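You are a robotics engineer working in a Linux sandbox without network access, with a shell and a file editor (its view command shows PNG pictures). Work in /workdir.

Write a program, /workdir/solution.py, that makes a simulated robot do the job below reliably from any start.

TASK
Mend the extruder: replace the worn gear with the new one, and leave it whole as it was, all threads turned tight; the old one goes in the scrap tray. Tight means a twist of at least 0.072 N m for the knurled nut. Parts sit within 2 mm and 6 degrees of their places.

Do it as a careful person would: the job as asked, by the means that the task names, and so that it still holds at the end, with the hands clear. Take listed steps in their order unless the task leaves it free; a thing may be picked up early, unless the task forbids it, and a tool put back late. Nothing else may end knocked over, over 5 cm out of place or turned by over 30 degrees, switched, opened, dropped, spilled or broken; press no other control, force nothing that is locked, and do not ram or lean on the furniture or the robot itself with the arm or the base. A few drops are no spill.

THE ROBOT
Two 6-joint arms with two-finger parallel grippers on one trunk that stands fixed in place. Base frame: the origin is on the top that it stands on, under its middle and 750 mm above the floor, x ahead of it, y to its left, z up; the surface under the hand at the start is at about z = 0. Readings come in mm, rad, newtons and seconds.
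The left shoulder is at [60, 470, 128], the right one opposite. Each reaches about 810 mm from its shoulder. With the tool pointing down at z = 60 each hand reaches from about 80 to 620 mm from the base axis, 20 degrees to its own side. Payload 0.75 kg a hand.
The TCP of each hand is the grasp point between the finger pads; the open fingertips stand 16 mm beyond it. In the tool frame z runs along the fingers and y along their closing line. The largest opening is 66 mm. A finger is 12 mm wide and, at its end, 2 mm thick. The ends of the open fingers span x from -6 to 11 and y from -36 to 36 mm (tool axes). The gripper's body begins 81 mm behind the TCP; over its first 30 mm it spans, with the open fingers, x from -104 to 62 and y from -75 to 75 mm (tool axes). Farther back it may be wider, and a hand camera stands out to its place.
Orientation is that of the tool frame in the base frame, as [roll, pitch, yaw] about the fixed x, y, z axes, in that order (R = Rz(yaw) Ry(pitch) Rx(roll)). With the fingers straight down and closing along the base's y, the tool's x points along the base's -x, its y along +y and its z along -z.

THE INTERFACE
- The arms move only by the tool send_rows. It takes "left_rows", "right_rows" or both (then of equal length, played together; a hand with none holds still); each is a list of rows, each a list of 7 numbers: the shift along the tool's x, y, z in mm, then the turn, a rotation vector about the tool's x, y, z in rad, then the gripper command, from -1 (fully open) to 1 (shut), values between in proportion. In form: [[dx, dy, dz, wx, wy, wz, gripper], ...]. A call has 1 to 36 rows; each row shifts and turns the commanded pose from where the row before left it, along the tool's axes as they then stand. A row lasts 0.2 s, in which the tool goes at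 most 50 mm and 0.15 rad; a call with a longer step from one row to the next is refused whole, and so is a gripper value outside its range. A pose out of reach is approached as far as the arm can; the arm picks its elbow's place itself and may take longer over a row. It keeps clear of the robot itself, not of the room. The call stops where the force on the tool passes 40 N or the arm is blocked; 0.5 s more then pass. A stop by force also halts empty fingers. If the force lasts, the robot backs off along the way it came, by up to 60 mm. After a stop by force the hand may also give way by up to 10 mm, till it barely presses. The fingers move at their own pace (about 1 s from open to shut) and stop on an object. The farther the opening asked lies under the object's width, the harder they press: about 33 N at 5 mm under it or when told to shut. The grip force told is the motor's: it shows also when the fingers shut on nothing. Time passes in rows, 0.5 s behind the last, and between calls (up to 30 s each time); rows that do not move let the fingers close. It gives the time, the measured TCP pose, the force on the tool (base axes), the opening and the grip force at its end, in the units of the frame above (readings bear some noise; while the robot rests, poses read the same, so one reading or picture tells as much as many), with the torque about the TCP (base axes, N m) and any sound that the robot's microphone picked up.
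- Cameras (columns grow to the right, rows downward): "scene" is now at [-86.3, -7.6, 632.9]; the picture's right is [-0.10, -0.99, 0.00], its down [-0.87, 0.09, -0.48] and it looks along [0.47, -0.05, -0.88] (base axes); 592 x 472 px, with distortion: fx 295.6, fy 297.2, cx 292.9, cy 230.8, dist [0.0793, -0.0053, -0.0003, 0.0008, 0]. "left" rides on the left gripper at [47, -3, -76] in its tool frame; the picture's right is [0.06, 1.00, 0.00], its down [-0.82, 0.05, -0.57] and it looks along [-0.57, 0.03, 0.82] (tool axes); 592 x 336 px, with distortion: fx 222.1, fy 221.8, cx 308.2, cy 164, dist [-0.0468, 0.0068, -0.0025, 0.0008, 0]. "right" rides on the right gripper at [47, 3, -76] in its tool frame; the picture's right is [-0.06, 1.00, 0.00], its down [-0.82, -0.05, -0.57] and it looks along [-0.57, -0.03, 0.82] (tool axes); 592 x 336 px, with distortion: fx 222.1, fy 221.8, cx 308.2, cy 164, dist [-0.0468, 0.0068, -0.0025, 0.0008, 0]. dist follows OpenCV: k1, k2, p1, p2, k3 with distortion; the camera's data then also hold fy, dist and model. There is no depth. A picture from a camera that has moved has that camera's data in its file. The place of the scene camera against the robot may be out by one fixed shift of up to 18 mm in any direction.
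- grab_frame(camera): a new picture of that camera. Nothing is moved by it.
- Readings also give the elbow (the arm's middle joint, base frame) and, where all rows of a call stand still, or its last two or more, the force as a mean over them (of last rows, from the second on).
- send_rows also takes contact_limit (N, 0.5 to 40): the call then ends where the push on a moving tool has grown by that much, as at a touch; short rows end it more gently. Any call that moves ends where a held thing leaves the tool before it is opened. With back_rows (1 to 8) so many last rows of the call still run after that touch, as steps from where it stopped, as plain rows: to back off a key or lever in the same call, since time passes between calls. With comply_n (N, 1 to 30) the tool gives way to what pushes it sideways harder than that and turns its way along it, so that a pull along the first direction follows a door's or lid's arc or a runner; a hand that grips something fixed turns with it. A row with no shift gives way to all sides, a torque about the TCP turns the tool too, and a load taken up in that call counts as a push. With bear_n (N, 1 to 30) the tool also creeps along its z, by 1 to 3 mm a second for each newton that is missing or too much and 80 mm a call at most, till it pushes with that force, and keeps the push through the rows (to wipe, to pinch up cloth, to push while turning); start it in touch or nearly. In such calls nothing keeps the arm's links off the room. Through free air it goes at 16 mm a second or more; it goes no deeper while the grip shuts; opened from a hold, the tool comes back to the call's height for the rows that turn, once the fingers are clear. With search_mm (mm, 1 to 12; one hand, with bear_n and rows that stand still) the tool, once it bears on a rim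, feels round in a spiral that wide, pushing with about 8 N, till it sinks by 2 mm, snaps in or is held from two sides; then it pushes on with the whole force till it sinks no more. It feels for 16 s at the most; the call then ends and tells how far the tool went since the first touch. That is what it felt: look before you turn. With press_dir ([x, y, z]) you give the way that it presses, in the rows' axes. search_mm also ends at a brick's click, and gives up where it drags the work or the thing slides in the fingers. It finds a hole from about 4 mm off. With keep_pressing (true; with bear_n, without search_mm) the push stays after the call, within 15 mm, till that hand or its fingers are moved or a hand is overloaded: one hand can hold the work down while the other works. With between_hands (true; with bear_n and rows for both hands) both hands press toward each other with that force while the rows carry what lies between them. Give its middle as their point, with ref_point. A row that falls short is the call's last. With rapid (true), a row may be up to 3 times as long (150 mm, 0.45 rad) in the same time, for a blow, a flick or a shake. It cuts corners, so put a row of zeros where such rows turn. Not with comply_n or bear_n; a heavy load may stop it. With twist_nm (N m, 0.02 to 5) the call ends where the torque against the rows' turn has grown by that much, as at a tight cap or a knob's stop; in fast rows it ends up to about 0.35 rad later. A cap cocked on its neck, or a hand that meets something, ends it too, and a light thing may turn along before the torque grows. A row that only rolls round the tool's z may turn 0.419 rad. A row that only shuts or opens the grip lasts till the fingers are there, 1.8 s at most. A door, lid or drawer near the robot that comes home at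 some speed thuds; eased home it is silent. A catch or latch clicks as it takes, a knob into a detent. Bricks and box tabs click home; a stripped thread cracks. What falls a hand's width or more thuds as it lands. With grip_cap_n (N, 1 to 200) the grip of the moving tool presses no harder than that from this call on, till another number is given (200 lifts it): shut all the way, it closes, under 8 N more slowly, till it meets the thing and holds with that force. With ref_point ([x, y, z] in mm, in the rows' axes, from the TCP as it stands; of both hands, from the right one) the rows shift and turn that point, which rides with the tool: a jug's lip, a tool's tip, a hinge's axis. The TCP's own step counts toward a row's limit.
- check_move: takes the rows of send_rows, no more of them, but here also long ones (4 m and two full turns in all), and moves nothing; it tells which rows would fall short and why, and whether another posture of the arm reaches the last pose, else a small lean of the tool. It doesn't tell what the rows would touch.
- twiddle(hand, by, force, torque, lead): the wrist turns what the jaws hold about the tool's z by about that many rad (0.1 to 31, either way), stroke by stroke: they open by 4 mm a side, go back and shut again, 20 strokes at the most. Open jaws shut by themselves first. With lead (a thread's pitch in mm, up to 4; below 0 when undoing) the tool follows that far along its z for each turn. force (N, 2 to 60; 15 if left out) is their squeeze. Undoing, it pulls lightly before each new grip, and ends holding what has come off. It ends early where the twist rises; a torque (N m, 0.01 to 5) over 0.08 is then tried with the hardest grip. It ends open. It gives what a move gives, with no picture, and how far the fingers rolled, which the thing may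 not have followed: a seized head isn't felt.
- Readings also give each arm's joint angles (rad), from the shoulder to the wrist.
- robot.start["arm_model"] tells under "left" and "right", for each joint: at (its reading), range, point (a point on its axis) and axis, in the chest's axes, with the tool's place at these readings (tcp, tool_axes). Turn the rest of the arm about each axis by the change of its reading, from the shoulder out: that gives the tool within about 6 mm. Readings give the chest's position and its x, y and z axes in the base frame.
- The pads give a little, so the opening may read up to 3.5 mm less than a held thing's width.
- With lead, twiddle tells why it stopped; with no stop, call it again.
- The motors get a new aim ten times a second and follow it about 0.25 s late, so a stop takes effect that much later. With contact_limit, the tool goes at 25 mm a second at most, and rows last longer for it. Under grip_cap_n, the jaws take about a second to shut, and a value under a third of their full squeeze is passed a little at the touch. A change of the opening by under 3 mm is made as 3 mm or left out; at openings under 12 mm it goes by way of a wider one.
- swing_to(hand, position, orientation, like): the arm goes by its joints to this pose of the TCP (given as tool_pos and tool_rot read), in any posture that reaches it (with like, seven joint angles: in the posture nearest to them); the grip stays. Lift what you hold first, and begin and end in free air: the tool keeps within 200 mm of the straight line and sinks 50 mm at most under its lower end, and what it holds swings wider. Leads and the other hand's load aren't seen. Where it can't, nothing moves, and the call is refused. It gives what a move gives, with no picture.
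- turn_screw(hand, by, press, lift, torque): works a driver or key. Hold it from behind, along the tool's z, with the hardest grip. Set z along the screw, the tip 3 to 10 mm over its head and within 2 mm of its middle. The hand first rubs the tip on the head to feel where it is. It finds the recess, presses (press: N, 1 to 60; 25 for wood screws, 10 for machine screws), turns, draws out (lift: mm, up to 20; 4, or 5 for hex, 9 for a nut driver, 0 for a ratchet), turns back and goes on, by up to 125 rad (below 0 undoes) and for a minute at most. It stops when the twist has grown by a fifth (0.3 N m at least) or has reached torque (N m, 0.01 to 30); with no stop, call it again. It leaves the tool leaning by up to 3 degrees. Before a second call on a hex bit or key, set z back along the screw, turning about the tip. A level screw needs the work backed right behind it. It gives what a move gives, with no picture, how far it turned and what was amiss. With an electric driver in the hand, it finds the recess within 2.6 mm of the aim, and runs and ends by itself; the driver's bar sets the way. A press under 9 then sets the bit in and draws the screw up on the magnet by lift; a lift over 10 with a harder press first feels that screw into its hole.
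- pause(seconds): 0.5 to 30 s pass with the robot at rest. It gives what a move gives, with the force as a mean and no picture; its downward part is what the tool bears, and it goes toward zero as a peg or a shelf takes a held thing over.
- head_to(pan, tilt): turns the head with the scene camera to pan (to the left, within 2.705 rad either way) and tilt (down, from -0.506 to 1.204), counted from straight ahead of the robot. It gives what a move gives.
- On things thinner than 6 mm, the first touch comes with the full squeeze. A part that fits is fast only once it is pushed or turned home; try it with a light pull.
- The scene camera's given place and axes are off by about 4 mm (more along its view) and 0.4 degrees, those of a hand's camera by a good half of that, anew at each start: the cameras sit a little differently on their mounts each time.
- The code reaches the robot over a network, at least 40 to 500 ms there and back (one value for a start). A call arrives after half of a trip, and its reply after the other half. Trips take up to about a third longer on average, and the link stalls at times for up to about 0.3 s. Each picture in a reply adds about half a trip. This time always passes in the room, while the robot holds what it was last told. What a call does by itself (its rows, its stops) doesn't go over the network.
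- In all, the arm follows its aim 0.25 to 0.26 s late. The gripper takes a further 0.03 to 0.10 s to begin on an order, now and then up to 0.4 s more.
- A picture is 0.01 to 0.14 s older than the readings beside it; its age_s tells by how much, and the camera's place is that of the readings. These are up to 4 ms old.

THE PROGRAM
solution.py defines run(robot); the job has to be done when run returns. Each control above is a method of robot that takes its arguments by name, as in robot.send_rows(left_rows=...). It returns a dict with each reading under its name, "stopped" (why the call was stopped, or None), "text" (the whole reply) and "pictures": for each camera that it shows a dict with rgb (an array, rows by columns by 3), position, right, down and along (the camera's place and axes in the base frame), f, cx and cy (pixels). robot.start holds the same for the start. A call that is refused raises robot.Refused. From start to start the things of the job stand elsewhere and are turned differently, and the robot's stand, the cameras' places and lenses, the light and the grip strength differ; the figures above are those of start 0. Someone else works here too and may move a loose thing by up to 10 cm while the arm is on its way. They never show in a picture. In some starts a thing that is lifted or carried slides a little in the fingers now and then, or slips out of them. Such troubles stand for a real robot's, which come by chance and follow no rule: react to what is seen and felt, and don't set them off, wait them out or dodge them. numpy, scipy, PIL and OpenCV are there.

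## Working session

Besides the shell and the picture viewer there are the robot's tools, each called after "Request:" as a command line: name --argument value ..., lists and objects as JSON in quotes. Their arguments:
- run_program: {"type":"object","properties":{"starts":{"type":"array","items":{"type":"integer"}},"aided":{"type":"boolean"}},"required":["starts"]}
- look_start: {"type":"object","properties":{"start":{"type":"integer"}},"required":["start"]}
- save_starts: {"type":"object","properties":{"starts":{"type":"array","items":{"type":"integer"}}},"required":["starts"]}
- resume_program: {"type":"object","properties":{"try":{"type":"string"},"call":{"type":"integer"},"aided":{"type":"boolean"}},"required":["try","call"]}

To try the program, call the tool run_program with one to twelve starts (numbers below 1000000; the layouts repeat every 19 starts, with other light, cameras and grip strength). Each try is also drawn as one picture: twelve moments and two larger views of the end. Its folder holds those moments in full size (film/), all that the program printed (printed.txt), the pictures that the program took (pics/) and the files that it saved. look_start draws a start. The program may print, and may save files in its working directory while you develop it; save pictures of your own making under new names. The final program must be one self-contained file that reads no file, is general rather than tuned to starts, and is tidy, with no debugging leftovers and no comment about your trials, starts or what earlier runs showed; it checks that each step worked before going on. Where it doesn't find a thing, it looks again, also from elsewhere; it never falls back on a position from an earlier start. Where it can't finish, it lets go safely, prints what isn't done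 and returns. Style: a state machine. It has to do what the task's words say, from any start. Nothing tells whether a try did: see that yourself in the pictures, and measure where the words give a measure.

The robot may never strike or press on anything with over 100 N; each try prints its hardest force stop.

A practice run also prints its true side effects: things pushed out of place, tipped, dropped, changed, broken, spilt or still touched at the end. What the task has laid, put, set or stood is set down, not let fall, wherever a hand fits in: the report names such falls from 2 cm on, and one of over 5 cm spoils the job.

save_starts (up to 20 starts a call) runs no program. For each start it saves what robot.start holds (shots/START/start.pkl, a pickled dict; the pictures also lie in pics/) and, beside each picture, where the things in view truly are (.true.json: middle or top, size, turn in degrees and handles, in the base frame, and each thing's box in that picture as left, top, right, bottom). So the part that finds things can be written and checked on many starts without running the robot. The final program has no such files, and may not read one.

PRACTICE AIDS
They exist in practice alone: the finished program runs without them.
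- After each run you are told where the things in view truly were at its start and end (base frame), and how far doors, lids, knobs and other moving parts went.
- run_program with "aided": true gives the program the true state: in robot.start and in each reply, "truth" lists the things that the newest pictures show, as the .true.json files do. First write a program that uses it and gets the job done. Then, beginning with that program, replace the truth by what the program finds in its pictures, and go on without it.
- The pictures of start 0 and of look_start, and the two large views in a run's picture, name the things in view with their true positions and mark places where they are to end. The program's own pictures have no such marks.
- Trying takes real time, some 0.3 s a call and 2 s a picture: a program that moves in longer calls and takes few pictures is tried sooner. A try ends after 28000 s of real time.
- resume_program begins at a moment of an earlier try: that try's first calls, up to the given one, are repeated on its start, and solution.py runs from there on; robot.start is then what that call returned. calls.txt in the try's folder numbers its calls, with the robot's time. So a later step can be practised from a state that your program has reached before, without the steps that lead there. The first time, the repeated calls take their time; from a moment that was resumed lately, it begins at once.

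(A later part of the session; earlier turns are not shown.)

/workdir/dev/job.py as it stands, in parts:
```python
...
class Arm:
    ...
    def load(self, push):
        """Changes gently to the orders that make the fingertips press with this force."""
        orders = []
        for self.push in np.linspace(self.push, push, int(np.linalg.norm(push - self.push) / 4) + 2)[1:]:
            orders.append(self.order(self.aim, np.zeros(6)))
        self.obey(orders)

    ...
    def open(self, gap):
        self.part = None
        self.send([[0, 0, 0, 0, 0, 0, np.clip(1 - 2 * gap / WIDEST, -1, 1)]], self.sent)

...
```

```bash
cd /workdir; sed -n 431,910p src/e_job.py
```

```text
        """Takes hold of the cover or the gear on the extruder."""
        arm = self.right
        arm.open(part.width + (6 if deeper else 12))
        self.inspect(lambda: self.at_seat(part, yaw, 45))
        target = self.at_seat(part, yaw) @ shift(x=-4 if deeper else -2)
        arm.settle(shift(z=part.tip - part.seat[2]) @ target, 1.2)
        arm.settle(target, 0.7, 5)
        if not arm.glide(-deeper, 1.5):
            arm.relax()
        self.take(arm, part, self.frame @ shift(*part.seat))

    def draw_off(self, part):
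        """Lifts the part in the fingers straight off the extruder. False if it does not follow a light pull."""
        arm = self.right
        if not (arm.glide(6, 1.5) and arm.glide(part.tip + 3 - self.height(), 3, LIGHT + 2)):
            arm.relax()
            return False
        part.mounted, part.lift = False, 0.0
        arm.rise(CRUISE)
        return True

    def slide_on(self, part, yaw):
        """Lowers the held part over its shaft or studs as far as it goes with a light push."""
        arm = self.right

        def over(z):
            return self.frame @ upright([*part.seat[:2], z], yaw) @ inv(arm.hold)

        self.inspect(lambda: over(STUD_TIP + 28))
        for miss in ((0, 0), (0, 0), (1, 0), (-1, 0), (0, 1), (0, -1)):
            arm.settle(over(part.tip + 7), 1.2)
            self.glance()
            arm.settle(over(part.tip + 2) @ shift(*miss), 0.4, 3)
            arm.glide(-7, 1)
            if self.height() < part.tip - 3:
                break
            arm.relax()
        else:
            raise Trouble(f'the {part.name} does not go on')
        for force in (HARD, SOFT):
            arm.shut(part.width, force)
            if arm.glide(part.seat[2] - self.height() - 14, 2, LIGHT + 2):
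                raise Trouble(f'the {part.name} finds no seat')
            if self.height() < part.seat[2] + THREAD_LENGTH + 1.5:
                break
            arm.relax()
        part.mount(self.height() - part.seat[2])

    def press(self, part, most):
        """Presses on the part with the fingertips astride the shaft, until it snaps in or the force is reached."""
        arm, yaw = self.right, self.best_yaw(self.new)

        def astride(up):
            return self.at_seat(part, yaw, up + 2 * part.middle[2] + 16 - part.grip) @ shift(x=-3.6)

        arm.open(10)
        self.inspect(lambda: astride(25))
        arm.settle(astride(max(13, part.lift + 8)), 0.6)
        arm.glide(-6, 3)
        arm.glide(-12 - part.lift)
        arm.aim = arm.q
        for force in range(10, 60, 3):
            if 'snap' in arm.sounds or arm.force[2] > most:
                break
            arm.load(np.array([0, 0, -force]))
        arm.back_off(10)

    def swivel(self, angle):
        """Turns the extruder on the bench by the cover in the fingers."""
        arm = self.right
        arm.relax()
        before = yaw_of(arm.tool())
        arm.roll(-angle, 0.06)
        self.set_frame(self.frame @ upright([0, 0, 0], wrap(yaw_of(arm.tool()) - before)))
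        arm.relax()

    def swivel_room(self, yaw, angle):
        """The room that the hand has on the cover, at this heading in the extruder's frame, in a turn by angle."""
        arm, T = self.right, self.at_seat(self.cover, yaw)
        stops = 300 * (WRIST_RANGE - abs(arm.unwound(T) + angle - arm.bearing(T[:3, 3])))
        return min(stops, *(arm.room(self.at_seat(self.cover, yaw + a)) for a in np.linspace(0, angle, 5)))

    # ---- holding down

    @staticmethod
    def at_post(frame, stud, heading, back=-1.5, up=0.0, lean=POST_LEAN):
        """The left tool's pose with the fingertips round a post, or so far back and up from there."""
        return leaning(app(frame, [*stud, POST_GRIP + up]) - turn([0, 0, heading]) @ [back, 0, 0], heading, lean)

    def way_to_post(self, frame, stud, heading):
        """The poses through which the left hand comes: over the bench, for a look, in front of the post, at it."""
        return [hand([170, 50, 170], heading), self.at_post(frame, stud, heading, 70, 65, np.radians(35)),
                self.at_post(frame, stud, heading, 45, 15), self.at_post(frame, stud, heading)]

    def plan_hold(self, turns):
        """The best of these turns of the extruder, with the post and the headings of the left and the right hand."""
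        plans = []
        for angle in turns:
            frame = self.frame @ upright([0, 0, 0], angle)
            for stud in STUDS:
                inward = np.arctan2(-stud[1], -stud[0])
                yaws = inward + np.radians([12, 0, -12])
                rooms = [min(self.right.room(self.at_seat(self.worn, yaw + angle)), 25) - k for k, yaw in enumerate(yaws)]
                for aslant in np.radians([-36, -30, -24, -18, -12, 12, 18, 24, 30, 36]):
                    heading = self.left.bearing(app(frame, [*stud, 0])) + aslant
                    skew = abs(wrap(heading - yaw_of(frame) - inward))
                    if skew < 0.4:
                        room = min(25, *(self.left.room(T) for T in self.way_to_post(frame, stud, heading)[1:]))
                        merit = room + max(rooms) - 10 * abs(angle) - 5 * bool(angle) - 4 * abs(aslant) - 80 * skew ** 2
                        plans.append((merit, angle, stud, heading, yaws[int(np.argmax(rooms))]))
        if not plans:
            raise Trouble('the left hand cannot get at a post')
        return max(plans, key=lambda plan: plan[0])[1:]

    def hold_down(self, stud, heading):
        arm = self.left
        arm.open(20)
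        entry, lookout, _, _ = self.way_to_post(self.frame, stud, heading)
        arm.travel(entry)
        self.holding = stud, heading
        arm.go(lookout)
        frame, share = arm.look().find(self.extruder_shape(), [self.frame], 30, FREE)
        if share < GOOD_FIT:
            raise Trouble('the left hand does not see the extruder')
        _, _, front, there = self.way_to_post(frame, stud, heading)
        arm.settle(front, 3, 20)
        arm.settle(self.at_post(frame, stud, heading, 14), 1.2)
        arm.settle(there, 1, 5)
        if arm.glide(-20, 2):
            raise Trouble('the left hand finds no hold')
        arm.shut(8)
        self.keep_down()

    def keep_down(self):
        self.left.bear(turn([0, 0, self.holding[1]]) @ [2, 0, -22])

    def release_post(self):
        self.left.back_off(20)
        self.left.go(hand([170, 50, 170], self.holding[1]))
        self.holding = None

    def pull_off(self, yaw):
        """Pulls the worn gear off its shaft: steadily, and if the pads slip first, with ever sharper tugs."""
        arm, gear = self.right, self.worn
        self.grasp(gear, yaw)
        arm.sounds = ''
        for _ in range(10):
            if not arm.glide(1, 1, 30) or 'pop' in arm.sounds or arm.force[2] > -LIGHT:
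                break
        is_free = 'pop' in arm.sounds or arm.force[2] > -LIGHT
        arm.relax()
        if is_free and self.draw_off(gear):
            return
        for length in (60, 110, 145):
            self.keep_down()
            self.grasp(gear, yaw, 6)
            try:
                arm.tug(length, 55)
            except Slipped:
                if 'pop' in arm.sounds:
                    raise
            else:
                gear.mounted = False
                return
        raise Trouble('the worn gear does not come off')

    # ---- nuts

    def stroke(self, nut, sense, force, longest=22, **options):
        """Turns the nut by one stroke of the wrist (sense 1 is clockwise), and keeps hold.

        With the hardest grip the hand also bears down, so that the extruder does not turn along.
        Returns the angle, or None if the twist among the options ended the stroke.
        """
        arm = self.right
        low, span = arm.sweep(self.at_seat(nut, 0)[:3, 3], longest)
        start = low + span * (sense > 0)

        def grip(up=0.0):
            return self.at_seat(nut, start - yaw_of(self.frame), nut.lift + up)

        arm.open(STROKE_GAP)
        if apart(arm.aimed()[:3, 3], grip()[:3, 3]) < 5 and arm.aimed()[2, 3] < grip(6)[2, 3]:
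            arm.rise(grip(3)[2, 3])
            arm.roll(arm.unwound(arm.aimed()) - start)
            self.inspect(lambda: grip(3))
        else:
            self.inspect(lambda: grip(28))
            arm.settle(grip(14), 1.2)
        arm.settle(grip(), 0.7, 5)
        arm.shut(nut.width, force)
        if force == HARD:
            arm.load(np.array([0, 0, -7]))
        is_stopped = arm.roll(sense * span, **options)
        if arm.push.any():
            arm.load(np.zeros(3))
        if is_stopped:
            return None
        nut.lift = float(np.clip(nut.lift - sense * span * THREAD_PITCH / (2 * np.pi), 0, THREAD_LENGTH))
        return span

    def holds_twist(self, nut):
        """Turns the seated nut on with the hardest grip. True if it has stood the twist twice."""
        for twist in TIGHT_TWISTS:
            if all(self.stroke(nut, 1, HARD, 6, pace=0.06, twist_nm=twist) is None for _ in range(2)):
                return True
        return False

    # ---- states

    def stand_clear(self):
        for arm in self.arms:
            T = arm.aimed()
            arm.go(hand([min(T[0, 3] - 50, 230), T[1, 3], max(T[2, 3], 200)], yaw_of(T)))
            self.stand_back(arm)

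    def locate(self):
        self.set_frame(self.find_large('extruder', self.extruder_shape(), 70, 500, 3500))

    def measure(self):
        guess = self.frame
        self.stand_back(self.left)
        self.set_frame(self.survey(self.right, self.extruder_shape(), guess, 80))
        self.table, self.first_yaw = self.frame[2, 3], yaw_of(self.frame)
        self.scene_error += (guess - self.frame)[:3, 3] * [1, 1, 0]

    def measure_tray(self):
        guess = self.find_large('scrap tray', SCRAP_SHAPE, 15, 5000, 14000)
        self.stand_back(self.right)
        self.scrap = self.survey(self.left, SCRAP_SHAPE, guess, 20)

    def search(self):
        part = self.missing()[0]
        if part.place is not None and apart(part.place, self.frame[:3, 3]) < 50:
            self.stand_back(self.left)
            self.right.open(WIDEST)
            lift = self.lift_seen(part)
            if lift is not None:
                return part.mount(lift)
        for p in self.likely_places(part):
            arm = self.arm_for(p)
            self.stand_back(arm.other)
            arm.open(WIDEST)
            arm.travel(arm.lookout(p))
            T = self.recognise(arm.look(), part, p, 70)
            if T is None:
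                continue
            p = app(T, part.middle)
            for _ in range(2):
                view = self.look_closely(arm, p, yaw_of(arm.aimed()) + ALL_ROUND[3:-2])
                part.pose = self.recognise(view, part, p, 4)
                if part.pose is not None:
                    return
        raise Trouble(f'the {part.name} is nowhere to be seen')

    def rescue(self):
        """Stands a part that lies awkwardly on a free place, or brings it nearer to standing."""
        part = self.awkward()[0]
        arm = self.arm_for(part.pose[:3, 3])
        self.stand_both_back()
        place = self.free_place(part, part.pose[:3, 3], [arm])
        self.pick_up(arm, part)
        self.put_down(arm, place)

    def put_away(self):
        for arm in self.arms:
            part = arm.part
            if part:
                self.stand_both_back()
                place = self.free_place(part, np.array([150, 150 * arm.sign]), [arm])
                self.put_down(arm, place)
                part.lose(place)

    def take_off_nut(self):
        arm, nut = self.right, next(nut for nut in self.nuts if nut.mounted)
        self.stand_both_back()
        place = self.free_place(nut, self.frame[:3, 3], [arm])
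        turns, force = nut.lift / THREAD_PITCH, HARD
        while turns < 2 * THREAD_LENGTH / THREAD_PITCH:
            turns += self.stroke(nut, -1, force) / (2 * np.pi)
            force = SOFT
            if turns > THREAD_LENGTH / THREAD_PITCH + 0.5:
                self.take(arm, nut, arm.tool() @ inv(hand([0, 0, nut.grip], 0)))
                if self.draw_off(nut):
                    return self.put_down(arm, place)
        raise Trouble('a nut does not come off')

    def take_off_cover(self):
        self.stand_both_back()
        place = self.free_place(self.cover, self.frame[:3, 3], [self.right])
        angle = self.plan_hold(np.radians(np.arange(-90, 91, 7.5)))[0]
        self.grasp(self.cover, max(self.cover.yaws, key=lambda yaw: self.swivel_room(yaw, angle)))
        if angle:
            self.swivel(angle)
        if not self.draw_off(self.cover):
            raise Trouble('the cover does not come off')
        self.put_down(self.right, place)

    def take_off_gear(self):
        arm, gear = self.right, self.worn
        self.stand_back(self.left)
        self.inspect(lambda: self.at_seat(gear, self.best_yaw(gear), 55))
        self.stand_back(arm)
        place = self.free_place(gear, np.array([190, 0]), self.arms)
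        _, stud, heading, yaw = self.plan_hold([0.0])
        self.hold_down(stud, heading)
        self.pull_off(yaw)
        self.release_post()
        self.stand_back(self.left)
        self.put_down(arm, place)

    def scrap_gear(self):
        self.fetch(self.left, self.worn)
        self.sight_tray()
        self.put_down(self.left, app(self.scrap, [0, 0, TRAY_FLOOR]))

    def fit_gear(self):
        arm, gear = self.right, self.new
        self.fetch(arm, gear)
        arm.sounds = ''
        self.slide_on(gear, self.best_yaw(gear) + yaw_of(hand([0, 0, 0], 0) @ arm.hold))
        arm.back_off(gear.width + 10)

    def press_gear(self):
        gear = self.new
        self.press(gear, 37)
        if 'snap' not in self.right.sounds:
            raise Trouble('the new gear does not click home')
        gear.lift, gear.tight = 0.0, True

    def fit_cover(self):
        arm, cover = self.right, self.cover
        angle = wrap(self.first_yaw - yaw_of(self.frame))
        self.fetch(arm, cover, room_later=lambda yaw: self.swivel_room(yaw, angle))
        self.slide_on(cover, 0.0)
        if abs(angle) > 0.1:
            self.swivel(angle)
        arm.back_off(cover.width + 10)

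    def press_cover(self):
        self.right.sounds = ''
        self.press(self.cover, 14)
        self.cover.lift = 0.0
        self.take_stock()

    def fit_nut(self):
        arm, nut = self.right, next(nut for nut in self.nuts if not nut.mounted)
        self.fetch(arm, nut)
        low, span = arm.sweep(self.at_seat(nut, 0)[:3, 3])
        self.slide_on(nut, low + span - yaw_of(self.frame) + yaw_of(hand([0, 0, 0], 0) @ arm.hold))
        nut.lift = THREAD_LENGTH
        arm.roll(span, grip_cap_n=SOFT)
        arm.relax()
        arm.open(STROKE_GAP)

    def screw_down(self):
        nut = next(nut for nut in self.nuts if nut.mounted and not nut.tight)
        turns = 0
        while turns < 2 * THREAD_LENGTH / THREAD_PITCH:
            angle = self.stroke(nut, 1, SOFT if nut.lift > 1.5 else FIRM, twist_nm=SEATED_TWIST)
            turns += (angle or np.pi) / (2 * np.pi)
            if angle is None and self.holds_twist(nut):
                nut.lift, nut.tight = 0.0, True
                return self.right.back_off(STROKE_GAP)
        raise Trouble('a nut does not get tight')

    def take_stock(self):
        """Makes sure that the topmost parts are on the extruder, and sees how high they sit."""
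        self.right.open(WIDEST)
        for part in self.topmost():
            lift = self.lift_seen(part)
            if lift is None:
                part.lose(app(self.frame, part.seat))
            elif lift > 2 or not part.tight:
                part.mount(lift)
                part.tight = False

    def check(self):
        self.take_stock()
        self.stand_back(self.right)
        self.sight_tray()
        self.left.open(WIDEST)
        self.spot(self.left, self.worn)
        self.stand_back(self.left)
        self.checked = all(nut.tight for nut in self.nuts) and self.is_scrapped()

    def free_hands(self):
        """Lets go of all that is fast, and lifts both hands clear."""
        for arm in self.arms:
            part = arm.part
            if arm.has_lost_part():
                arm.part, part.dropped = None, True
                part.lose(arm.tool()[:3, 3])
            if arm is self.left and self.holding:
                self.release_post()
            elif arm.tool()[2, 3] < CRUISE and (not arm.part or part.mounted):
                arm.back_off(max(arm.gap + 8, STROKE_GAP) if arm.command == 1 else arm.gap)
            else:
                arm.relax()
                arm.travel(hand([*arm.aimed()[:2, 3], max(arm.aimed()[2, 3], CRUISE)], yaw_of(arm.aimed())))

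    def recover(self):
        self.free_hands()
        if self.right.surveyed:
            self.stand_back(self.left)
            try:
                self.inspect(lambda: self.right.facing(app(self.frame, [0, 0, CRUISE + 25])))
            except Trouble:
                self.locate()
            self.put_away()
            self.stand_back(self.left)
            self.take_stock()
        else:
            self.frame = None

    def give_up(self):
        for action in (self.free_hands, self.put_away):
            with suppress(*self.mishaps):
                action()
        for arm in self.arms:
            with suppress(*self.mishaps):
                if arm.part:
                    arm.glide(-250, 3)
                    arm.back_off(arm.gap + 12)
                self.stand_back(arm)
        goals = {'the worn gear is not in the scrap tray': self.scrap is not None and self.is_scrapped(),
                 'the new gear is not home': self.new.tight,
                 'the cover is not back on': self.new.mounted and self.cover.mounted,
                 'the nuts are not both tight': all(nut.tight for nut in self.nuts),
                 'the last check is not passed': self.checked}
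        print('Not done:', '; '.join(goal for goal, is_met in goals.items() if not is_met))

    # ---- the state machine

    def next_state(self):
        """The first step that is still to be done, or None."""
        nuts_on = [nut for nut in self.nuts if nut.mounted]
        steps = ((self.locate, lambda: self.frame is None),
                 (self.measure, lambda: not self.right.surveyed),
                 (self.measure_tray, lambda: self.scrap is None),
                 (self.search, self.missing),
                 (self.rescue, self.awkward),
                 (self.take_off_nut, lambda: self.worn.mounted and nuts_on),
                 (self.take_off_cover, lambda: self.worn.mounted and self.cover.mounted),
                 (self.take_off_gear, lambda: self.worn.mounted),
                 (self.scrap_gear, lambda: not self.is_scrapped()),
                 (self.fit_gear, lambda: not self.new.mounted),
                 (self.press_gear, lambda: not self.new.tight),
                 (self.fit_cover, lambda: not self.cover.mounted),
                 (self.press_cover, lambda: self.cover.lift and not nuts_on),
                 (self.screw_down, lambda: any(not nut.tight for nut in nuts_on)),
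                 (self.fit_nut, lambda: len(nuts_on) < len(self.nuts)),
                 (self.check, lambda: not self.checked))
        return next((state for state, is_due in steps if is_due()), None)

    def step(self, state):
        """Runs a state. Returns the next one, or None when the job has ended."""
        self.visits[state.__name__] += 1
        if self.visits[state.__name__] > MOST_VISITS:
            return self.give_up()
        try:
            state()
        except self.mishaps as trouble:
            print(f'Trouble in {state.__name__}: {trouble}')
            return self.recover
        return self.next_state()


def run(robot):
    job = Job(robot)
    state = job.stand_clear
    while state:
        state = job.step(state)
```

```bash
cd /workdir; cat dev/wrap.py; cat tmp/s2.py tmp/t.py tmp/tr.py tmp/v4.py tmp/ed.py
```

```text
"""Dev harness: logs what job.py does, checkpoints its state before each state, and can resume."""
import sys,pickle,os,time,traceback,builtins;sys.path.insert(0,'/workdir/dev')
import job
from job import *
np.set_printoptions(precision=2,suppress=True,linewidth=220)
class Counting:
    def __init__(s,robot,n=0):s._r=robot;s.n=n;s.t=robot.start['time'];s.start=robot.start;s.Refused=robot.Refused;s.truth=None;s.last=None
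    def __getattr__(s,k):
        f=getattr(s._r,k)
        def g(**kw):
            s.n+=1;r=f(**kw);s.t=r.get('time',s.t)
            if r.get('truth'):s.truth=r['truth']
            if 'time' in r:s.last=r
            CALLS.append((s.n,k,kw,{a:b for a,b in r.items() if a!='pictures'}))
            if r.get('stopped'):say('STOPPED',r['stopped'])
            if r.get('heard'):say('HEARD',r['heard'])
            return r
        return g
R=None;LOG=[];CALLS=[];OUT=open('say.txt','w',buffering=1)
def say(*a):builtins.print(f'[{R.n} {R.t:.0f}s]',*a,file=OUT)
def hook(cls,name,after):
    f=getattr(cls,name)
    def g(s,*a,**k):
        n=R.n;r=f(s,*a,**k);after(s,a,k,r,R.n-n);return r
    g.__name__=name;setattr(cls,name,g)
def deg(T):return np.degrees(rotvec(T[:3,:3]))
def install():
    def onfit(v,a,k,r,n):
        if not hasattr(v,'id'):v.id=len(LOG);LOG.append(dict(picture=v.picture,camera=v.camera,balance=v.balance,hidden=v.hidden,n=R.n,fits=[],truth=R.truth,q=getattr(v,'q',None),gap=getattr(v,'gap',None)))
        LOG[v.id]['fits'].append((a[0],a[1],a[2],r[0],r[1]))
    hook(View,'fit',onfit)
    def onfind(v,a,k,r,n):
        if a[2] in (8,12):return
        if len(a[0])<5 and a[3] is not FREE:say(' like',np.round(v.likeness(a[0],r[0]),2))
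        c=[0,0,max(s.z1 for s in a[0])-10];say(' find v%s'%getattr(v,'id','-'),round(r[1],2),'at',r[0][:3,3],round(np.degrees(yaw_of(r[0])),1),'moved',app(r[0],c)-app(a[1][0],c))
    hook(View,'find',onfind)
    hook(Arm,'settle',lambda s,a,k,r,n:say(' settle',n,app(s.tool(),[0,0,14])-app(a[0],[0,0,14]),np.degrees(rotvec(s.tool()[:3,:3]@a[0][:3,:3].T))))
    hook(Arm,'glide',lambda s,a,k,r,n:say(' glide',round(a[0],1),r,'lag',(s.tool()-s.aimed())[:3,3],'z',round(s.tool()[2,3],1),'Fz',[c[3][s.side+'_contact_force'][2] for c in CALLS[len(CALLS)-n:]]))
    if not os.environ.get('QUIET'):hook(Arm,'roll',lambda s,a,k,r,n:say(' roll',round(a[0],2),'lag',(s.tool()-s.aimed())[:3,3],'J6',round(1000*(s.sent-s.q)[5],1),'M',s.moment,'F',s.force,'gap',s.gap,R.last[s.side+'_finger_force']))
    hook(Arm,'bear',lambda s,a,k,r,n:say(' bear',a[0],n,'moved',(s.tool()-s.aimed())[:3,3],'F',s.force))
    hook(Arm,'load',lambda s,a,k,r,n:say('  load',a[0],'at',s.tool()[:3,3],'F',s.force))
    hook(Job,'plan_hold',lambda s,a,k,r,n:say(' plan',np.degrees(r[0]),r[1],np.degrees(r[2:])))
    job.print=say
    hook(Job,'lift_seen',lambda s,a,k,r,n:say(' lift',a[0].name,r,[(round(f[4],2),(inv(s.frame)@f[3])[:3,3]-a[0].seat) for f in [max((f for f in LOG[-1]['fits'] if f[2] is SEAT_SPREAD),key=lambda f:f[4])]]))
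    hook(Job,'recognise',lambda s,a,k,r,n:say(' recognise v%s'%getattr(a[0],'id','-'),a[1].name,a[2],None if r is None else (app(r,a[1].middle),r[:3,2],np.round(a[0].likeness(a[1].shape(),r),2))))
    hook(Job,'glance',lambda s,a,k,r,n:say(' glance v%d'%(len(LOG)-1),r is not None,round(max(f[4] for f in LOG[-1]['fits'] if len(f[0])>8),2),s.frame[:3,3],round(np.degrees(yaw_of(s.frame)),1)))
    hook(Arm,'shut',lambda s,a,k,r,n:say(' shut',s.gap))
    hook(Arm,'fit_offsets',lambda s,a,k,r,n:say(' offsets',np.degrees(s.offset),'eye',s.eye[:3,3],'T',r[:3,3],round(np.degrees(yaw_of(r)),1)))
    hook(Job,'measure_hold',lambda s,a,k,r,n:say(' hold v%d'%a[1].id,round(max(f[4] for f in LOG[a[1].id]['fits']),2),a[0].hold[:3,3],deg(hand([0,0,0],0)@a[0].hold)))
    hook(Job,'choose_grip',lambda s,a,k,r,n:say(' grip',r[:3,3],'z',r[:3,2],'room',round(a[0].room(r)),'slack',np.round(a[0].slack(r)),'short',round(a[1].lean_short(inv(r)@a[1].pose),2),tr(*[n for n in('knurled nut','extruder cover','worn gear','new gear') if a[1].name in n])))
    hook(Job,'free_place',lambda s,a,k,r,n:say(' place',r))
def dump(j,name):
    r=j.robot;m=j.mishaps;j.mishaps=j.robot=j.right.robot=j.left.robot=None;pickle.dump(j,open(name,'wb'));j.robot=j.right.robot=j.left.robot=r;j.mishaps=m
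def tr(*names):
    return [(t['name'],t['centre'],t['yaw'],t['tilt']) for t in R.truth or [] if t['name'] in (names or('extruder','knurled nut','extruder cover','worn gear','new gear'))]
def start(robot,ckpt=None):
    global R
    R=Counting(robot,int(ckpt.split('ck_')[1].split('_')[0]) if ckpt else 0);install()
    if not ckpt:return Job(R)
    j=pickle.load(open('/workdir/runs/'+ckpt,'rb'));j.robot=j.right.robot=j.left.robot=R;j.right.push=j.right.push+np.zeros(3);j.left.push=j.left.push+np.zeros(3)
    fresh=Job(R);j.mishaps=fresh.mishaps;j.arms=j.right,j.left;j.right.other,j.left.other=j.left,j.right
    for p,f in zip(j.parts,fresh.parts):p.grip=f.grip
    for a,b in [(j,fresh),(j.right,fresh.right),(j.left,fresh.left),*zip(j.parts,fresh.parts)]:
        for k,v in vars(b).items():
            if not hasattr(a,k):setattr(a,k,v)
    return j
STATES=[]
def main(robot,ckpt=None,first='stand_clear',then=None,stop=None,faults=()):
    j=start(robot,ckpt);inject(j,faults)
    try:
        state=getattr(j,first) if first else None
        while state:
            dump(j,f'ck_{R.n}_{state.__name__}.pkl');say('STATE',state.__name__,tr())
            if state.__name__==stop:break
            state=j.step(state) if hasattr(j,'step') else state()
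        dump(j,f'ck_{R.n}_end.pkl')
        if then:then(j)
    except Exception:
        say(traceback.format_exc());dump(j,f'ck_{R.n}_crash.pkl')
    finally:
        pickle.dump(LOG,open('log.pkl','wb'));pickle.dump(CALLS,open('calls.pkl','wb'))

# ---- fault injection: ('drop', part index, k-th travel with it, fraction, lean deg) / ('fool', state, visit, what, dx, dy, dyaw)
def inject(j,faults):
    count=Counter();travel=Arm.travel;step=Job.step
    def t(s,target):
        if s.part is None:return travel(s,target)
        k=j.parts.index(s.part);count[k]+=1
        for f in faults:
            if f[:3]==('drop',k,count[k]):
                aims=s.route(target);n=int(round(f[3]*len(aims)))
                if n:s.play(aims[:n])
                T=s.aimed()
                if f[4]:
                    s.go(hand(T[:3,3],s.bearing(T[:3,3])+1.5));T=s.aimed();s.go(T@pose(turn([0,-np.radians(f[4]),0])))
                p=s.part;s.open(p.width+14);say('INJECTED drop',p.name,s.tool()[:3,3]);s.go(T);s.read(R.pause(seconds=1));say('  lies',tr(*[n for n in('knurled nut','extruder cover','worn gear','new gear') if p.name in n]));s.part=p
                s.send([[0,0,0,0,0,0,1]],s.sent)
        return travel(s,target)
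    def st(s,state):
        for f in faults:
            if f[:3]==('fool',state.__name__,s.visits[state.__name__]+1):
                say('INJECTED',f);D=lambda T:shift(f[4],f[5])@T@upright([0,0,0],np.radians(f[6]))
                if f[3]=='frame':s.set_frame(D(s.frame))
                elif f[3]=='scrap':s.scrap=D(s.scrap)
                else:s.parts[f[3]].pose=D(s.parts[f[3]].pose)
        return step(s,state)
    Arm.travel=t;Job.step=st
def number():return int(os.getcwd().split('start')[-1].split('_')[0])
import sys,glob,re
for d in sorted(glob.glob(f'/workdir/runs/{sys.argv[1]}_*'),key=lambda d:int(d.split('start')[1])):
    if len(sys.argv)>2 and d.split('start')[1] not in sys.argv[2:]:continue
    out=[];last=None
    for l in open(d+'/say.txt'):
        m=re.match(r'\[(\d+) (\d+)s\] +(.*)',l)
        if not m:
            if re.match(r'\w[\w.]*(Error|Trouble|Slipped|Refused)',l):out.append(l.strip())
            continue
        n,t=m[1],m[3]
        if t.startswith('INJECTED'):x='INJ '+re.sub(r' \[.*','',t[9:])
        elif t.startswith('lies'):x=re.sub(r"\.0|'[a-z ]+', ",'',t)
        elif t.startswith('Trouble'):x=re.sub(r'Trouble in |the |\(right hand\)|; the commanded.*|stopped in','',t)[:70]
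        elif t.startswith('Not done'):x='NOT DONE'
        elif t.startswith('STATE check'):x='check'
        else:continue
        if x==last:out[-1]+='+'
        else:out.append(n+' '+x)
        last=x
    print(d.split('/')[-1],'|',' ; '.join(out[:int(14)]),'...' if len(out)>14 else '')
import sys,re
L=open(f'/workdir/runs/{sys.argv[1]}/say.txt').read().split('\n')
a=int(sys.argv[2]);b=int(sys.argv[3]) if len(sys.argv)>3 else 1e9
for l in L:
    m=re.match(r'\[(\d+) ',l)
    if m and a<=int(m[1])<=b and 'Traceback' not in l:print(re.sub(r' +',' ',l)[:170])
import sys,pickle,numpy as np
C=pickle.load(open(f'/workdir/runs/{sys.argv[1]}/calls.pkl','rb'))
side=sys.argv[4];names=sys.argv[5:]
for n,k,kw,r in C:
    if int(sys.argv[2])<=n<=int(sys.argv[3]):
        t=[(x['centre'],x['yaw'],x['tilt']) for x in r.get('truth') or [] if x['name'] in names]
        if 'time' in r:print(n,k,len(kw.get(side+'_rows',[])),round(r['time'],1),r[side+'_tool_pos'],r[side+'_contact_force'],r[side+'_finger_gap'],r[side+'_finger_force'],str(t).replace('.0',''))
        else:print(n,k,str(t).replace('.0',''))
import os;os.environ['OMP_NUM_THREADS']='1'
import sys;sys.path.insert(0,'/workdir/dev')
from dbg import *
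def job(run,ck):return pickle.load(open(glob.glob(f'/workdir/runs/{run}/ck_{ck}_*')[0],'rb'))
def view(run,i):
    e=pickle.load(open(f'/workdir/runs/{run}/log.pkl','rb'))[i];v=View(e['picture'],e['camera'],e['balance']);v.hidden=e['hidden'];return v
if __name__=='__main__':
  j=job('039_start17',395)
  for i in (45,46,47,49,50,51,53,59):
    v=view('039_start17',i);T=j.recognise(v,j.worn,np.array([198,37,9.]),70 if i in(45,49) else 4)
    print(i,None if T is None else (app(T,[0,0,9]),T[:3,2],np.round(v.likeness(worn_gear_shape(),T),2)))
  for r in ('039_start16','039_start9','039_start17'):
    j=job(r,55);v=view(r,19);T=j.recognise(v,j.new,app(job(r,64).new.pose,[0,0,9]),4)
    print(r,None if T is None else (app(T,[0,0,9]),T[:3,2],np.round(v.likeness(new_gear_shape(),T),2)))
def sub(f,a,b):
    f='/workdir/src/'+{'a':'a_head','b':'b_shapes','c':'c_view','d':'d_arm','e':'e_job'}[f]+'.py'
    s=open(f).read();assert s.count(a)==1,(f,s.count(a),a);open(f,'w').write(s.replace(a,b))
def between(f,a,b,new):
    f='/workdir/src/'+{'a':'a_head','b':'b_shapes','c':'c_view','d':'d_arm','e':'e_job'}[f]+'.py'
    s=open(f).read();assert s.count(a)==1,(f,s.count(a),a);i=s.index(a);j=s.index(b,i) if b else len(s);open(f,'w').write(s[:i]+new+s[j:])
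```

```bash
cd /workdir; python3 tmp/s2.py 040; python3 tmp/t.py 040_start44 0 9999 | grep -n -i "STATE\|Trouble\|grip \|INJ\|lies" | cut -c1-200 | head -50
```

```text
040_start40 | 149 INJ drop knurled nut ; 151 lies [([181, -169, 89], -141, 0), ([176, -213, 94], -81, 0)] ; 152 take_off_nut: knurled nut has slipped out ; 180 take_off_nut: right arm was stopped:  row 6 : held thing left tool ; 483 INJ drop new gear ; 485 lies [([193, -12, 13], -69, 0)] ; 486 fit_gear: new gear has slipped out ; 903 check 
040_start41 | 170 rescue: left hand does not get to its place ; 201 rescue: new gear is not where it was+++ ; 572 take_off_nut: knurled nut has slipped out ; 613 INJ drop knurled nut ; 615 lies [([204, -72, 9], 156, 90), ([128, -234, 7], -50, 0)] ; 616 rescue: knurled nut has slipped out ; 761 rescue: knurled nut is not where it was+ ; 824 NOT DONE 
040_start42 | 352 INJ drop worn gear ; 354 lies [([33, -220, 63], -78, 90)] ; 355 take_off_gear: worn gear has slipped out ; 398 rescue: fingers shut to 21.0 mm, not 18 mm ; 441 rescue: fingers shut to 20.8 mm, not 18 mm ; 686 search: worn gear is nowhere to be seen++++++ ; 2089 NOT DONE 
040_start43 | 304 take_off_gear: left arm was stopped:  row 1 (left hand): held thing le ; 436 INJ drop new gear ; 438 lies [([167, -182, 9], -42, 90)] ; 439 fit_gear: new gear has slipped out ; 476 rescue: right arm was stopped:  row 2 : force on tool passed its limit ; 517 rescue: right arm was stopped:  row 3 : force on tool passed its limit+ ; 729 search: new gear is nowhere to be seen+++++ ; 1630 NOT DONE 
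040_start44 | 154 INJ drop knurled nut ; 156 lies [([97, -137, 89], -140, 0), ([2, -248, 9], -72, 90)] ; 157 take_off_nut: knurled nut has slipped out ; 208 rescue: knurled nut finds no ground ; 229 recover: right arm was stopped:  row 3 : force on tool passed its limi ; 231 recover: right arm was stopped:  row 1 : force on tool passed its limi ; 245 recover: right arm was stopped:  row 3 : force on tool passed its limi ; 247 recover: right arm was stopped:  row 1 : force on tool passed its limi ; 262 recover: right arm was stopped:  row 3 : force on tool passed its limi ; 264 recover: right arm was stopped:  row 1 : force on tool passed its limi ; 278 recover: right arm was stopped:  row 3 : force on tool passed its limi ; 280 recover: right arm was stopped:  row 1 : force on tool passed its limi+ ; 293 NOT DONE 
040_start45 | 374 INJ drop worn gear ; 376 lies [([226, 175, 13], -87, 0)] ; 377 scrap_gear: worn gear has slipped out ; 411 INJ drop new gear ; 413 lies [([280, -30, 9], -5, 90)] ; 414 fit_gear: new gear has slipped out ; 608 search: new gear is nowhere to be seen+++++++ ; 1974 NOT DONE 
040_start46 | 424 INJ ('fool', 'fit_gear', 1, 4, -60, -50, 0) ; 429 fit_gear: new gear is not where it was ; 485 fit_gear: new gear has slipped out ; 625 INJ ('fool', 'fit_cover', 1, 2, 20, 80, 40) ; 629 fit_cover: cover is not where it was ; 725 INJ ('fool', 'fit_nut', 1, 0, -30, 50, 0) ; 729 fit_nut: knurled nut is not where it was+ ; 1051 check 
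040_start47 | 364 INJ ('fool', 'take_off_cover', 1, 'frame', -20, 70, 30) ; 370 take_off_cover: extruder is not where it was ; 499 INJ ('fool', 'scrap_gear', 1, 'scrap', -70, 40, 20) ; 504 scrap_gear: worn gear is not where it was ; 540 scrap_gear: scrap tray is not where it was ; 1094 check 
040_start48 | 234 INJ drop knurled nut ; 236 lies [([-386, -1351, -743], -162, 178), ([82, -173, 7], -78, 0)] ; 237 take_off_nut: knurled nut has slipped out ; 353 rescue: knurled nut is not where it was+ ; 672 search: knurled nut is nowhere to be seen ; 760 rescue: knurled nut is not where it was+++++ ; 1162 NOT DONE 
040_start49 | 244 INJ drop knurled nut ; 246 lies [([148, -256, 7], 119, 0), ([43, -248, 7], -29, 0)] ; 247 take_off_nut: knurled nut has slipped out ; 319 take_off_cover: cover has slipped out ; 337 recover: extruder is not where it was++ ; 626 search: worn gear is nowhere to be seen+++++ ; 1843 NOT DONE 
1:[0 0s] STATE stand_clear []
2:[4 8s] STATE locate [('extruder', [95.0, -159.0, 46.0], -140.0, 0), ('extruder cover', [95.0, -159.0, 77.0], -140.0, 0), ('new gear', [234.0, 55.0, 13.0], -95.0, 0), ('kn
4:[5 8s] STATE measure [('extruder', [95.0, -159.0, 46.0], -140.0, 0), ('extruder cover', [95.0, -159.0, 77.0], -140.0, 0), ('new gear', [234.0, 55.0, 13.0], -95.0, 0), ('k
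14:[29 39s] STATE measure_tray [('extruder', [95.0, -159.0, 46.0], -140.0, 0), ('extruder cover', [95.0, -159.0, 77.0], -140.0, 0), ('new gear', [234.0, 55.0, 13.0], -95.0, 
26:[55 74s] STATE search [('extruder', [95.0, -159.0, 46.0], -140.0, 0), ('extruder cover', [95.0, -159.0, 77.0], -140.0, 0), ('new gear', [234.0, 55.0, 13.0], -95.0, 0), ('
29:[64 90s] STATE take_off_nut [('extruder', [95.0, -159.0, 46.0], -140.0, 0), ('extruder cover', [95.0, -159.0, 77.0], -140.0, 0), ('new gear', [234.0, 55.0, 13.0], -95.0, 
72:[154 231s] INJECTED drop knurled nut [ 12.48 -247.95 134.85]
73:[156 235s] lies [('knurled nut', [97.0, -137.0, 89.0], -140.0, 0), ('knurled nut', [2.0, -248.0, 9.0], -72.0, 90)]
74:[157 237s] Trouble in take_off_nut: the knurled nut has slipped out
75:[157 237s] STATE recover [('extruder', [95.0, -159.0, 46.0], -140.0, 0), ('extruder cover', [95.0, -159.0, 77.0], -140.0, 0), ('new gear', [234.0, 55.0, 13.0], -95.0, 0),
81:[170 253s] STATE search [('extruder', [95.0, -159.0, 46.0], -140.0, 0), ('extruder cover', [95.0, -159.0, 77.0], -140.0, 0), ('new gear', [234.0, 55.0, 13.0], -95.0, 0), 
84:[177 263s] STATE rescue [('extruder', [95.0, -159.0, 46.0], -140.0, 0), ('extruder cover', [95.0, -159.0, 77.0], -140.0, 0), ('new gear', [234.0, 55.0, 13.0], -95.0, 0), 
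88:[183 273s] grip [ 2.79 -248.92 18.63] z [ 0.58 0.2 -0.79] room 56 slack 59.0 short 1.57 [('knurled nut', [97.0, -137.0, 89.0], -140.0, 0), ('knurled nut', [2.0, -248.0, 9
95:[208 304s] Trouble in rescue: the knurled nut finds no ground
96:[208 304s] STATE recover [('extruder', [95.0, -159.0, 46.0], -140.0, 0), ('extruder cover', [95.0, -159.0, 77.0], -140.0, 0), ('new gear', [234.0, 55.0, 13.0], -95.0, 0),
104:[229 334s] Trouble in recover: the right arm was stopped: stopped in row 3 (right hand): the force on the tool passed its limit at 40 N (the readings are from after the s
105:[229 334s] STATE recover [('extruder', [95.0, -159.0, 45.0], -140.0, 0), ('extruder cover', [95.0, -159.0, 77.0], -140.0, 0), ('new gear', [234.0, 55.0, 13.0], -95.0, 0),
107:[231 337s] Trouble in recover: the right arm was stopped: stopped in row 1 (right hand): the force on the tool passed its limit at 43 N (the readings are from after the s
108:[231 337s] STATE recover [('extruder', [96.0, -158.0, 46.0], -140.0, 0), ('extruder cover', [96.0, -158.0, 77.0], -140.0, 0), ('new gear', [234.0, 55.0, 13.0], -95.0, 0),
116:[245 359s] Trouble in recover: the right arm was stopped: stopped in row 3 (right hand): the force on the tool passed its limit at 48 N (the readings are from after the s
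117:[245 359s] STATE recover [('extruder', [96.0, -158.0, 45.0], -140.0, 0), ('extruder cover', [96.0, -158.0, 77.0], -140.0, 0), ('new gear', [234.0, 55.0, 13.0], -95.0, 0),
119:[247 362s] Trouble in recover: the right arm was stopped: stopped in row 1 (right hand): the force on the tool passed its limit at 43 N (the readings are from after the s
120:[247 362s] STATE recover [('extruder', [97.0, -157.0, 46.0], -140.0, 0), ('extruder cover', [97.0, -157.0, 77.0], -140.0, 0), ('new gear', [234.0, 55.0, 13.0], -95.0, 0),
128:[262 385s] Trouble in recover: the right arm was stopped: stopped in row 3 (right hand): the force on the tool passed its limit at 62 N (the readings are from after the s
129:[262 385s] STATE recover [('extruder', [98.0, -157.0, 46.0], -140.0, 0), ('extruder cover', [98.0, -157.0, 77.0], -140.0, 0), ('new gear', [234.0, 55.0, 13.0], -95.0, 0),
131:[264 388s] Trouble in recover: the right arm was stopped: stopped in row 1 (right hand): the force on the tool passed its limit at 44 N (the readings are from after the s
132:[264 388s] STATE recover [('extruder', [99.0, -156.0, 46.0], -139.0, 0), ('extruder cover', [99.0, -156.0, 77.0], -139.0, 0), ('new gear', [234.0, 55.0, 13.0], -95.0, 0),
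140:[278 410s] Trouble in recover: the right arm was stopped: stopped in row 3 (right hand): the force on the tool passed its limit at 59 N (the readings are from after the s
141:[278 410s] STATE recover [('extruder', [99.0, -156.0, 46.0], -139.0, 0), ('extruder cover', [99.0, -156.0, 77.0], -139.0, 0), ('new gear', [234.0, 55.0, 13.0], -95.0, 0),
143:[280 412s] Trouble in recover: the right arm was stopped: stopped in row 1 (right hand): the force on the tool passed its limit at 45 N (the readings are from after the s
144:[280 412s] STATE recover [('extruder', [100.0, -155.0, 46.0], -139.0, 0), ('extruder cover', [100.0, -155.0, 77.0], -139.0, 0), ('new gear', [234.0, 55.0, 13.0], -95.0, 0
146:[282 415s] Trouble in recover: the right arm was stopped: stopped in row 1 (right hand): the force on the tool passed its limit at 40 N (the readings are from after the s
147:[282 415s] STATE recover [('extruder', [100.0, -155.0, 46.0], -139.0, 0), ('extruder cover', [100.0, -155.0, 77.0], -139.0, 0), ('new gear', [234.0, 55.0, 13.0], -95.0, 0
```

```bash
cd /workdir; python3 tmp/t.py 040_start44 177 232 | cut -c1-220; python3 - <<'E'
import pickle
C=pickle.load(open('/workdir/runs/040_start44/calls.pkl','rb'))
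for n,k,kw,r in C:
    if n in (190,192,194,195,196,197,198,200,204,208,226,227,228,229):
        print(n,k,len(kw.get('right_rows',[])),r.get('right_tool_pos'),r.get('right_tool_rot'),r.get('right_joint angles'),r.get('right_contact_force'),r.get('text','')[:300].split('\n')[0])
E
```

```text
[177 263s] recognise v30 knurled nut [ 6.57 -247.89 7.33] (array([ 5.43, -246.1 , 4.98]), array([ 0.95, 0.32, -0. ]), array([ 0.93, 46. ]))
[177 263s] STATE rescue [('extruder', [95.0, -159.0, 46.0], -140.0, 0), ('extruder cover', [95.0, -159.0, 77.0], -140.0, 0), ('new gear', [234.0, 55.0, 13.0], -95.0, 0), 
[179 267s] place [ 12. -306. -0.26]
[183 273s] like [ 1.13 50. ]
[183 273s] find v31 0.92 at [ 0.91 -249.55 6.17] 18.5 moved [ 2.25 -1.17 1.19]
[183 273s] grip [ 2.79 -248.92 18.63] z [ 0.58 0.2 -0.79] room 56 slack 59.0 short 1.57 [('knurled nut', [97.0, -137.0, 89.0], -140.0, 0), ('knurled nut', [2.0, -248.0, 9
[188 281s] settle 2 [-0.87 -0.2 -0.32] [ 0.03 0.18 -0.21]
[190 284s] settle 2 [ 0.39 0.76 -0.07] [-0. 0.11 -0.53]
[191 285s] shut 16.2
[195 291s] hold v33 1.0 [ 8.34 -0.01 8.44] [ -0.13 127.6 0.26]
[196 292s] settle 1 [-0.31 -0.51 2.52] [-0.09 -0.13 0.41]
[208 304s] glide -24 True lag [-0.12 -0.34 19.76] z 24.4 Fz [1.9, 1.8, 2.0, 1.7, 1.1, 1.7, 0.9, 2.5, 1.4, 1.6, 1.2, 0.6]
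[208 304s] Trouble in rescue: the knurled nut finds no ground
[208 304s] STATE recover [('extruder', [95.0, -159.0, 46.0], -140.0, 0), ('extruder cover', [95.0, -159.0, 77.0], -140.0, 0), ('new gear', [234.0, 55.0, 13.0], -95.0, 0),
[209 305s] load [0. 0. 0.] at [ 9.25 -310.13 41.66] F [ 0. -0.4 -2.3]
[211 308s] load [0. 0. 0.] at [186.63 330.02 207.96] F [ 1.1 -1.2 1.1]
[215 312s] hold v34 0.55 [ 8.62 -0.07 8.2 ] [ -0.13 127.42 0.26]
[215 312s] glance v34 True 0.84 [ 100.18 -159.21 -0.31] -139.9
[217 315s] place [ 204. -242. -0.26]
[220 322s] hold v35 1.0 [ 8.27 -0.04 8.57] [ -0.12 127.57 0.25]
[228 333s] STOPPED stopped in row 3 (right hand): the force on the tool passed its limit at 40 N (the readings are from after the stop); the commanded pose is now the mea
[229 334s] Trouble in recover: the right arm was stopped: stopped in row 3 (right hand): the force on the tool passed its limit at 40 N (the readings are from after the s
[229 334s] STATE recover [('extruder', [95.0, -159.0, 45.0], -140.0, 0), ('extruder cover', [95.0, -159.0, 77.0], -140.0, 0), ('new gear', [234.0, 55.0, 13.0], -95.0, 0),
[230 335s] STOPPED stopped in row 1 (right hand): the force on the tool passed its limit at 43 N (the readings are from after the stop); the commanded pose is now the mea
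[231 337s] Trouble in recover: the right arm was stopped: stopped in row 1 (right hand): the force on the tool passed its limit at 43 N (the readings are from after the s
[231 337s] STATE recover [('extruder', [96.0, -158.0, 46.0], -140.0, 0), ('extruder cover', [96.0, -158.0, 77.0], -140.0, 0), ('new gear', [234.0, 55.0, 13.0], -95.0, 0),
[232 338s] load [0. 0. 0.] at [ 206.18 -229.17 19.31] F [-3.5 -5.2 37.1]
190 send_rows 3 [8.1, -255.7, 20.5] [-3.103, 0.665, -2.831] [2.321, 0.066, 0.0, 2.464, -0.663, 1.075, 2.484] [3.2, -1.6, 0.7] time: 283.8
192 send_rows 2 [7.5, -257.7, 43.4] [-3.102, 0.665, -2.824] [2.328, -0.014, 0.0, 2.449, -0.632, 1.154, 2.419] [1.4, 0.3, -2.1] time: 286.0
194 pause 0 [10.0, -315.5, 52.7] [-3.1, 0.672, -2.869] [2.496, -0.143, 0.0, 2.56, -0.515, 1.253, 2.536] [-1.1, 0.8, 0.8] time: 290.6
195 grab_frame 0 None None None None taken
196 send_rows 6 [10.6, -314.9, 31.7] [-3.103, 0.672, -2.869] [2.496, -0.068, 0.0, 2.585, -0.539, 1.162, 2.592] [-1.2, 0.8, 1.2] time: 292.0
197 send_rows 2 [10.2, -314.4, 28.1] [-3.107, 0.674, -2.875] [2.496, -0.052, 0.0, 2.587, -0.545, 1.148, 2.606] [-1.2, -0.3, 1.9] time: 293.0
198 send_rows 2 [10.1, -313.9, 25.5] [-3.107, 0.674, -2.875] [2.496, -0.04, 0.0, 2.588, -0.546, 1.138, 2.613] [-0.5, -0.1, 1.8] time: 294.1
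200 send_rows 2 [10.4, -314.1, 25.3] [-3.107, 0.674, -2.873] [2.496, -0.04, 0.0, 2.588, -0.548, 1.138, 2.613] [-0.8, -0.4, 1.7] time: 296.1
204 send_rows 2 [10.6, -314.4, 25.2] [-3.105, 0.675, -2.873] [2.496, -0.04, 0.0, 2.59, -0.548, 1.138, 2.613] [-0.3, 0.0, 2.5] time: 300.2
208 send_rows 2 [10.9, -314.6, 25.1] [-3.105, 0.675, -2.873] [2.494, -0.038, 0.0, 2.59, -0.548, 1.138, 2.613] [0.2, 0.6, 0.6] time: 304.3
226 send_rows 3 [196.7, -242.4, 35.2] [-3.112, 0.663, 2.094] [1.337, 0.253, 0.0, 2.096, -0.424, 1.347, 2.608] [-1.5, -8.4, 29.0] time: 330.1
227 send_rows 3 [197.1, -242.1, 35.1] [-3.114, 0.663, 2.093] [1.335, 0.253, 0.0, 2.096, -0.426, 1.347, 2.608] [-2.1, -10.3, 33.9] time: 331.3
228 send_rows 3 [197.6, -241.9, 35.7] [-3.112, 0.66, 2.098] [1.335, 0.253, 0.0, 2.094, -0.424, 1.346, 2.602] [0.3, -1.6, 2.1] time: 332.7
229 pause 0 [197.6, -241.8, 35.6] [-3.112, 0.66, 2.098] [1.335, 0.253, 0.0, 2.094, -0.424, 1.344, 2.602] [-0.6, -0.8, 1.4] time: 334.3
```

```bash
cd /workdir; python3 - <<'E'
import pickle
C=pickle.load(open('/workdir/runs/040_start44/calls.pkl','rb'))
for n,k,kw,r in C:
    if n in (198,200,204):
        print(n,kw,r.get('text',''))
E
```

```text
198 {'right_rows': [[0.6011232886810376, 0.07097381898205413, 0.7626497776702266, -0.00011943728095328138, -5.804364370377153e-05, 0.00020627275309655413, 1.0], [0.601427489445264, 0.0712097883564411, 0.7626948861039295, -0.00012054837841972084, -5.825838487404512e-05, 0.0002061079914825056, 1.0]]} time: 294.1
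left_tool_pos: [191.2, 341.6, 204.9]
left_tool_rot: [3.105, -0.017, 2.306]
left_contact_force: [0.1, -0.2, -1.0]
left_moment: [0.01, -0.01, -0.01]
left_finger_gap: 66.1
left_finger_force: 0.1
left_joint angles: [0.813, -0.574, 0.0, 2.171, -0.037, 1.562, -0.023]
left_elbow: [-18.1, 551.8, 412.1]
right_tool_pos: [10.1, -313.9, 25.5]
right_tool_rot: [-3.107, 0.674, -2.875]
right_contact_force: [-0.5, -0.1, 1.8]
right_moment: [-0.09, -0.07, 0.02]
right_finger_gap: 16.2
right_finger_force: 32.9
right_joint angles: [2.496, -0.04, 0.0, 2.588, -0.546, 1.138, 2.613]
right_elbow: [22.0, -442.1, 429.8]
right joints allow a turn about the tool's z of: [0.0, 0.0]
chest position: [0.1, -0.0, 127.9]
chest axes: [[1.0, 0.0, 0.0], [0.0, 1.0, 0.0], [0.0, 0.0, 1.0]]
head pan, tilt: [-0.188, 1.201]
200 {'right_rows': [[0.6023497977472445, 0.07189627224386186, 0.7628557786655676, -0.00012385952086782327, -5.888037447668262e-05, 0.00020555179649876318, 1.0], [0.6026623925443673, 0.07212021162143856, 0.7629155391593372, -0.0001249640494574717, -5.907626823096698e-05, 0.0002053451199468104, 1.0]]} time: 296.1
left_tool_pos: [191.2, 341.6, 204.9]
left_tool_rot: [3.105, -0.017, 2.306]
left_contact_force: [0.2, 0.8, 0.4]
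left_moment: [0.02, -0.01, -0.01]
left_finger_gap: 66.1
left_finger_force: 0.1
left_joint angles: [0.813, -0.574, 0.0, 2.171, -0.037, 1.562, -0.023]
left_elbow: [-18.1, 551.8, 412.1]
right_tool_pos: [10.4, -314.1, 25.3]
right_tool_rot: [-3.107, 0.674, -2.873]
right_contact_force: [-0.8, -0.4, 1.7]
right_moment: [-0.02, -0.06, -0.02]
right_finger_gap: 16.2
right_finger_force: 32.9
right_joint angles: [2.496, -0.04, 0.0, 2.588, -0.548, 1.138, 2.613]
right_elbow: [22.0, -441.1, 430.0]
right joints allow a turn about the tool's z of: [0.0, 0.0]
chest position: [0.1, -0.0, 127.9]
chest axes: [[1.0, 0.0, 0.0], [0.0, 1.0, 0.0], [0.0, 0.0, 1.0]]
head pan, tilt: [-0.188, 1.201]
204 {'right_rows': [[0.6048967742490916, 0.07358475366754647, 0.7634441727798418, -0.0001325994731784124, -6.031782349245765e-05, 0.0002036030528917382, 1.0], [0.6052237774712879, 0.07378033592181055, 0.7635334180284161, -0.0001336818279220355, -6.047273671764954e-05, 0.00020331099881711824, 1.0]]} time: 300.2
left_tool_pos: [191.2, 341.6, 204.9]
left_tool_rot: [3.105, -0.017, 2.306]
left_contact_force: [0.1, -0.3, -0.2]
left_moment: [0.0, 0.03, -0.02]
left_finger_gap: 66.1
left_finger_force: 0.1
left_joint angles: [0.813, -0.574, 0.0, 2.171, -0.037, 1.562, -0.023]
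left_elbow: [-18.1, 551.8, 412.1]
right_tool_pos: [10.6, -314.4, 25.2]
right_tool_rot: [-3.105, 0.675, -2.873]
right_contact_force: [-0.3, 0.0, 2.5]
right_moment: [-0.05, -0.03, -0.01]
right_finger_gap: 16.2
right_finger_force: 33.1
right_joint angles: [2.496, -0.04, 0.0, 2.59, -0.548, 1.138, 2.613]
right_elbow: [22.0, -441.1, 430.0]
right joints allow a turn about the tool's z of: [0.0, 0.0]
chest position: [0.1, -0.0, 127.9]
chest axes: [[1.0, 0.0, 0.0], [0.0, 1.0, 0.0], [0.0, 0.0, 1.0]]
head pan, tilt: [-0.188, 1.201]
```

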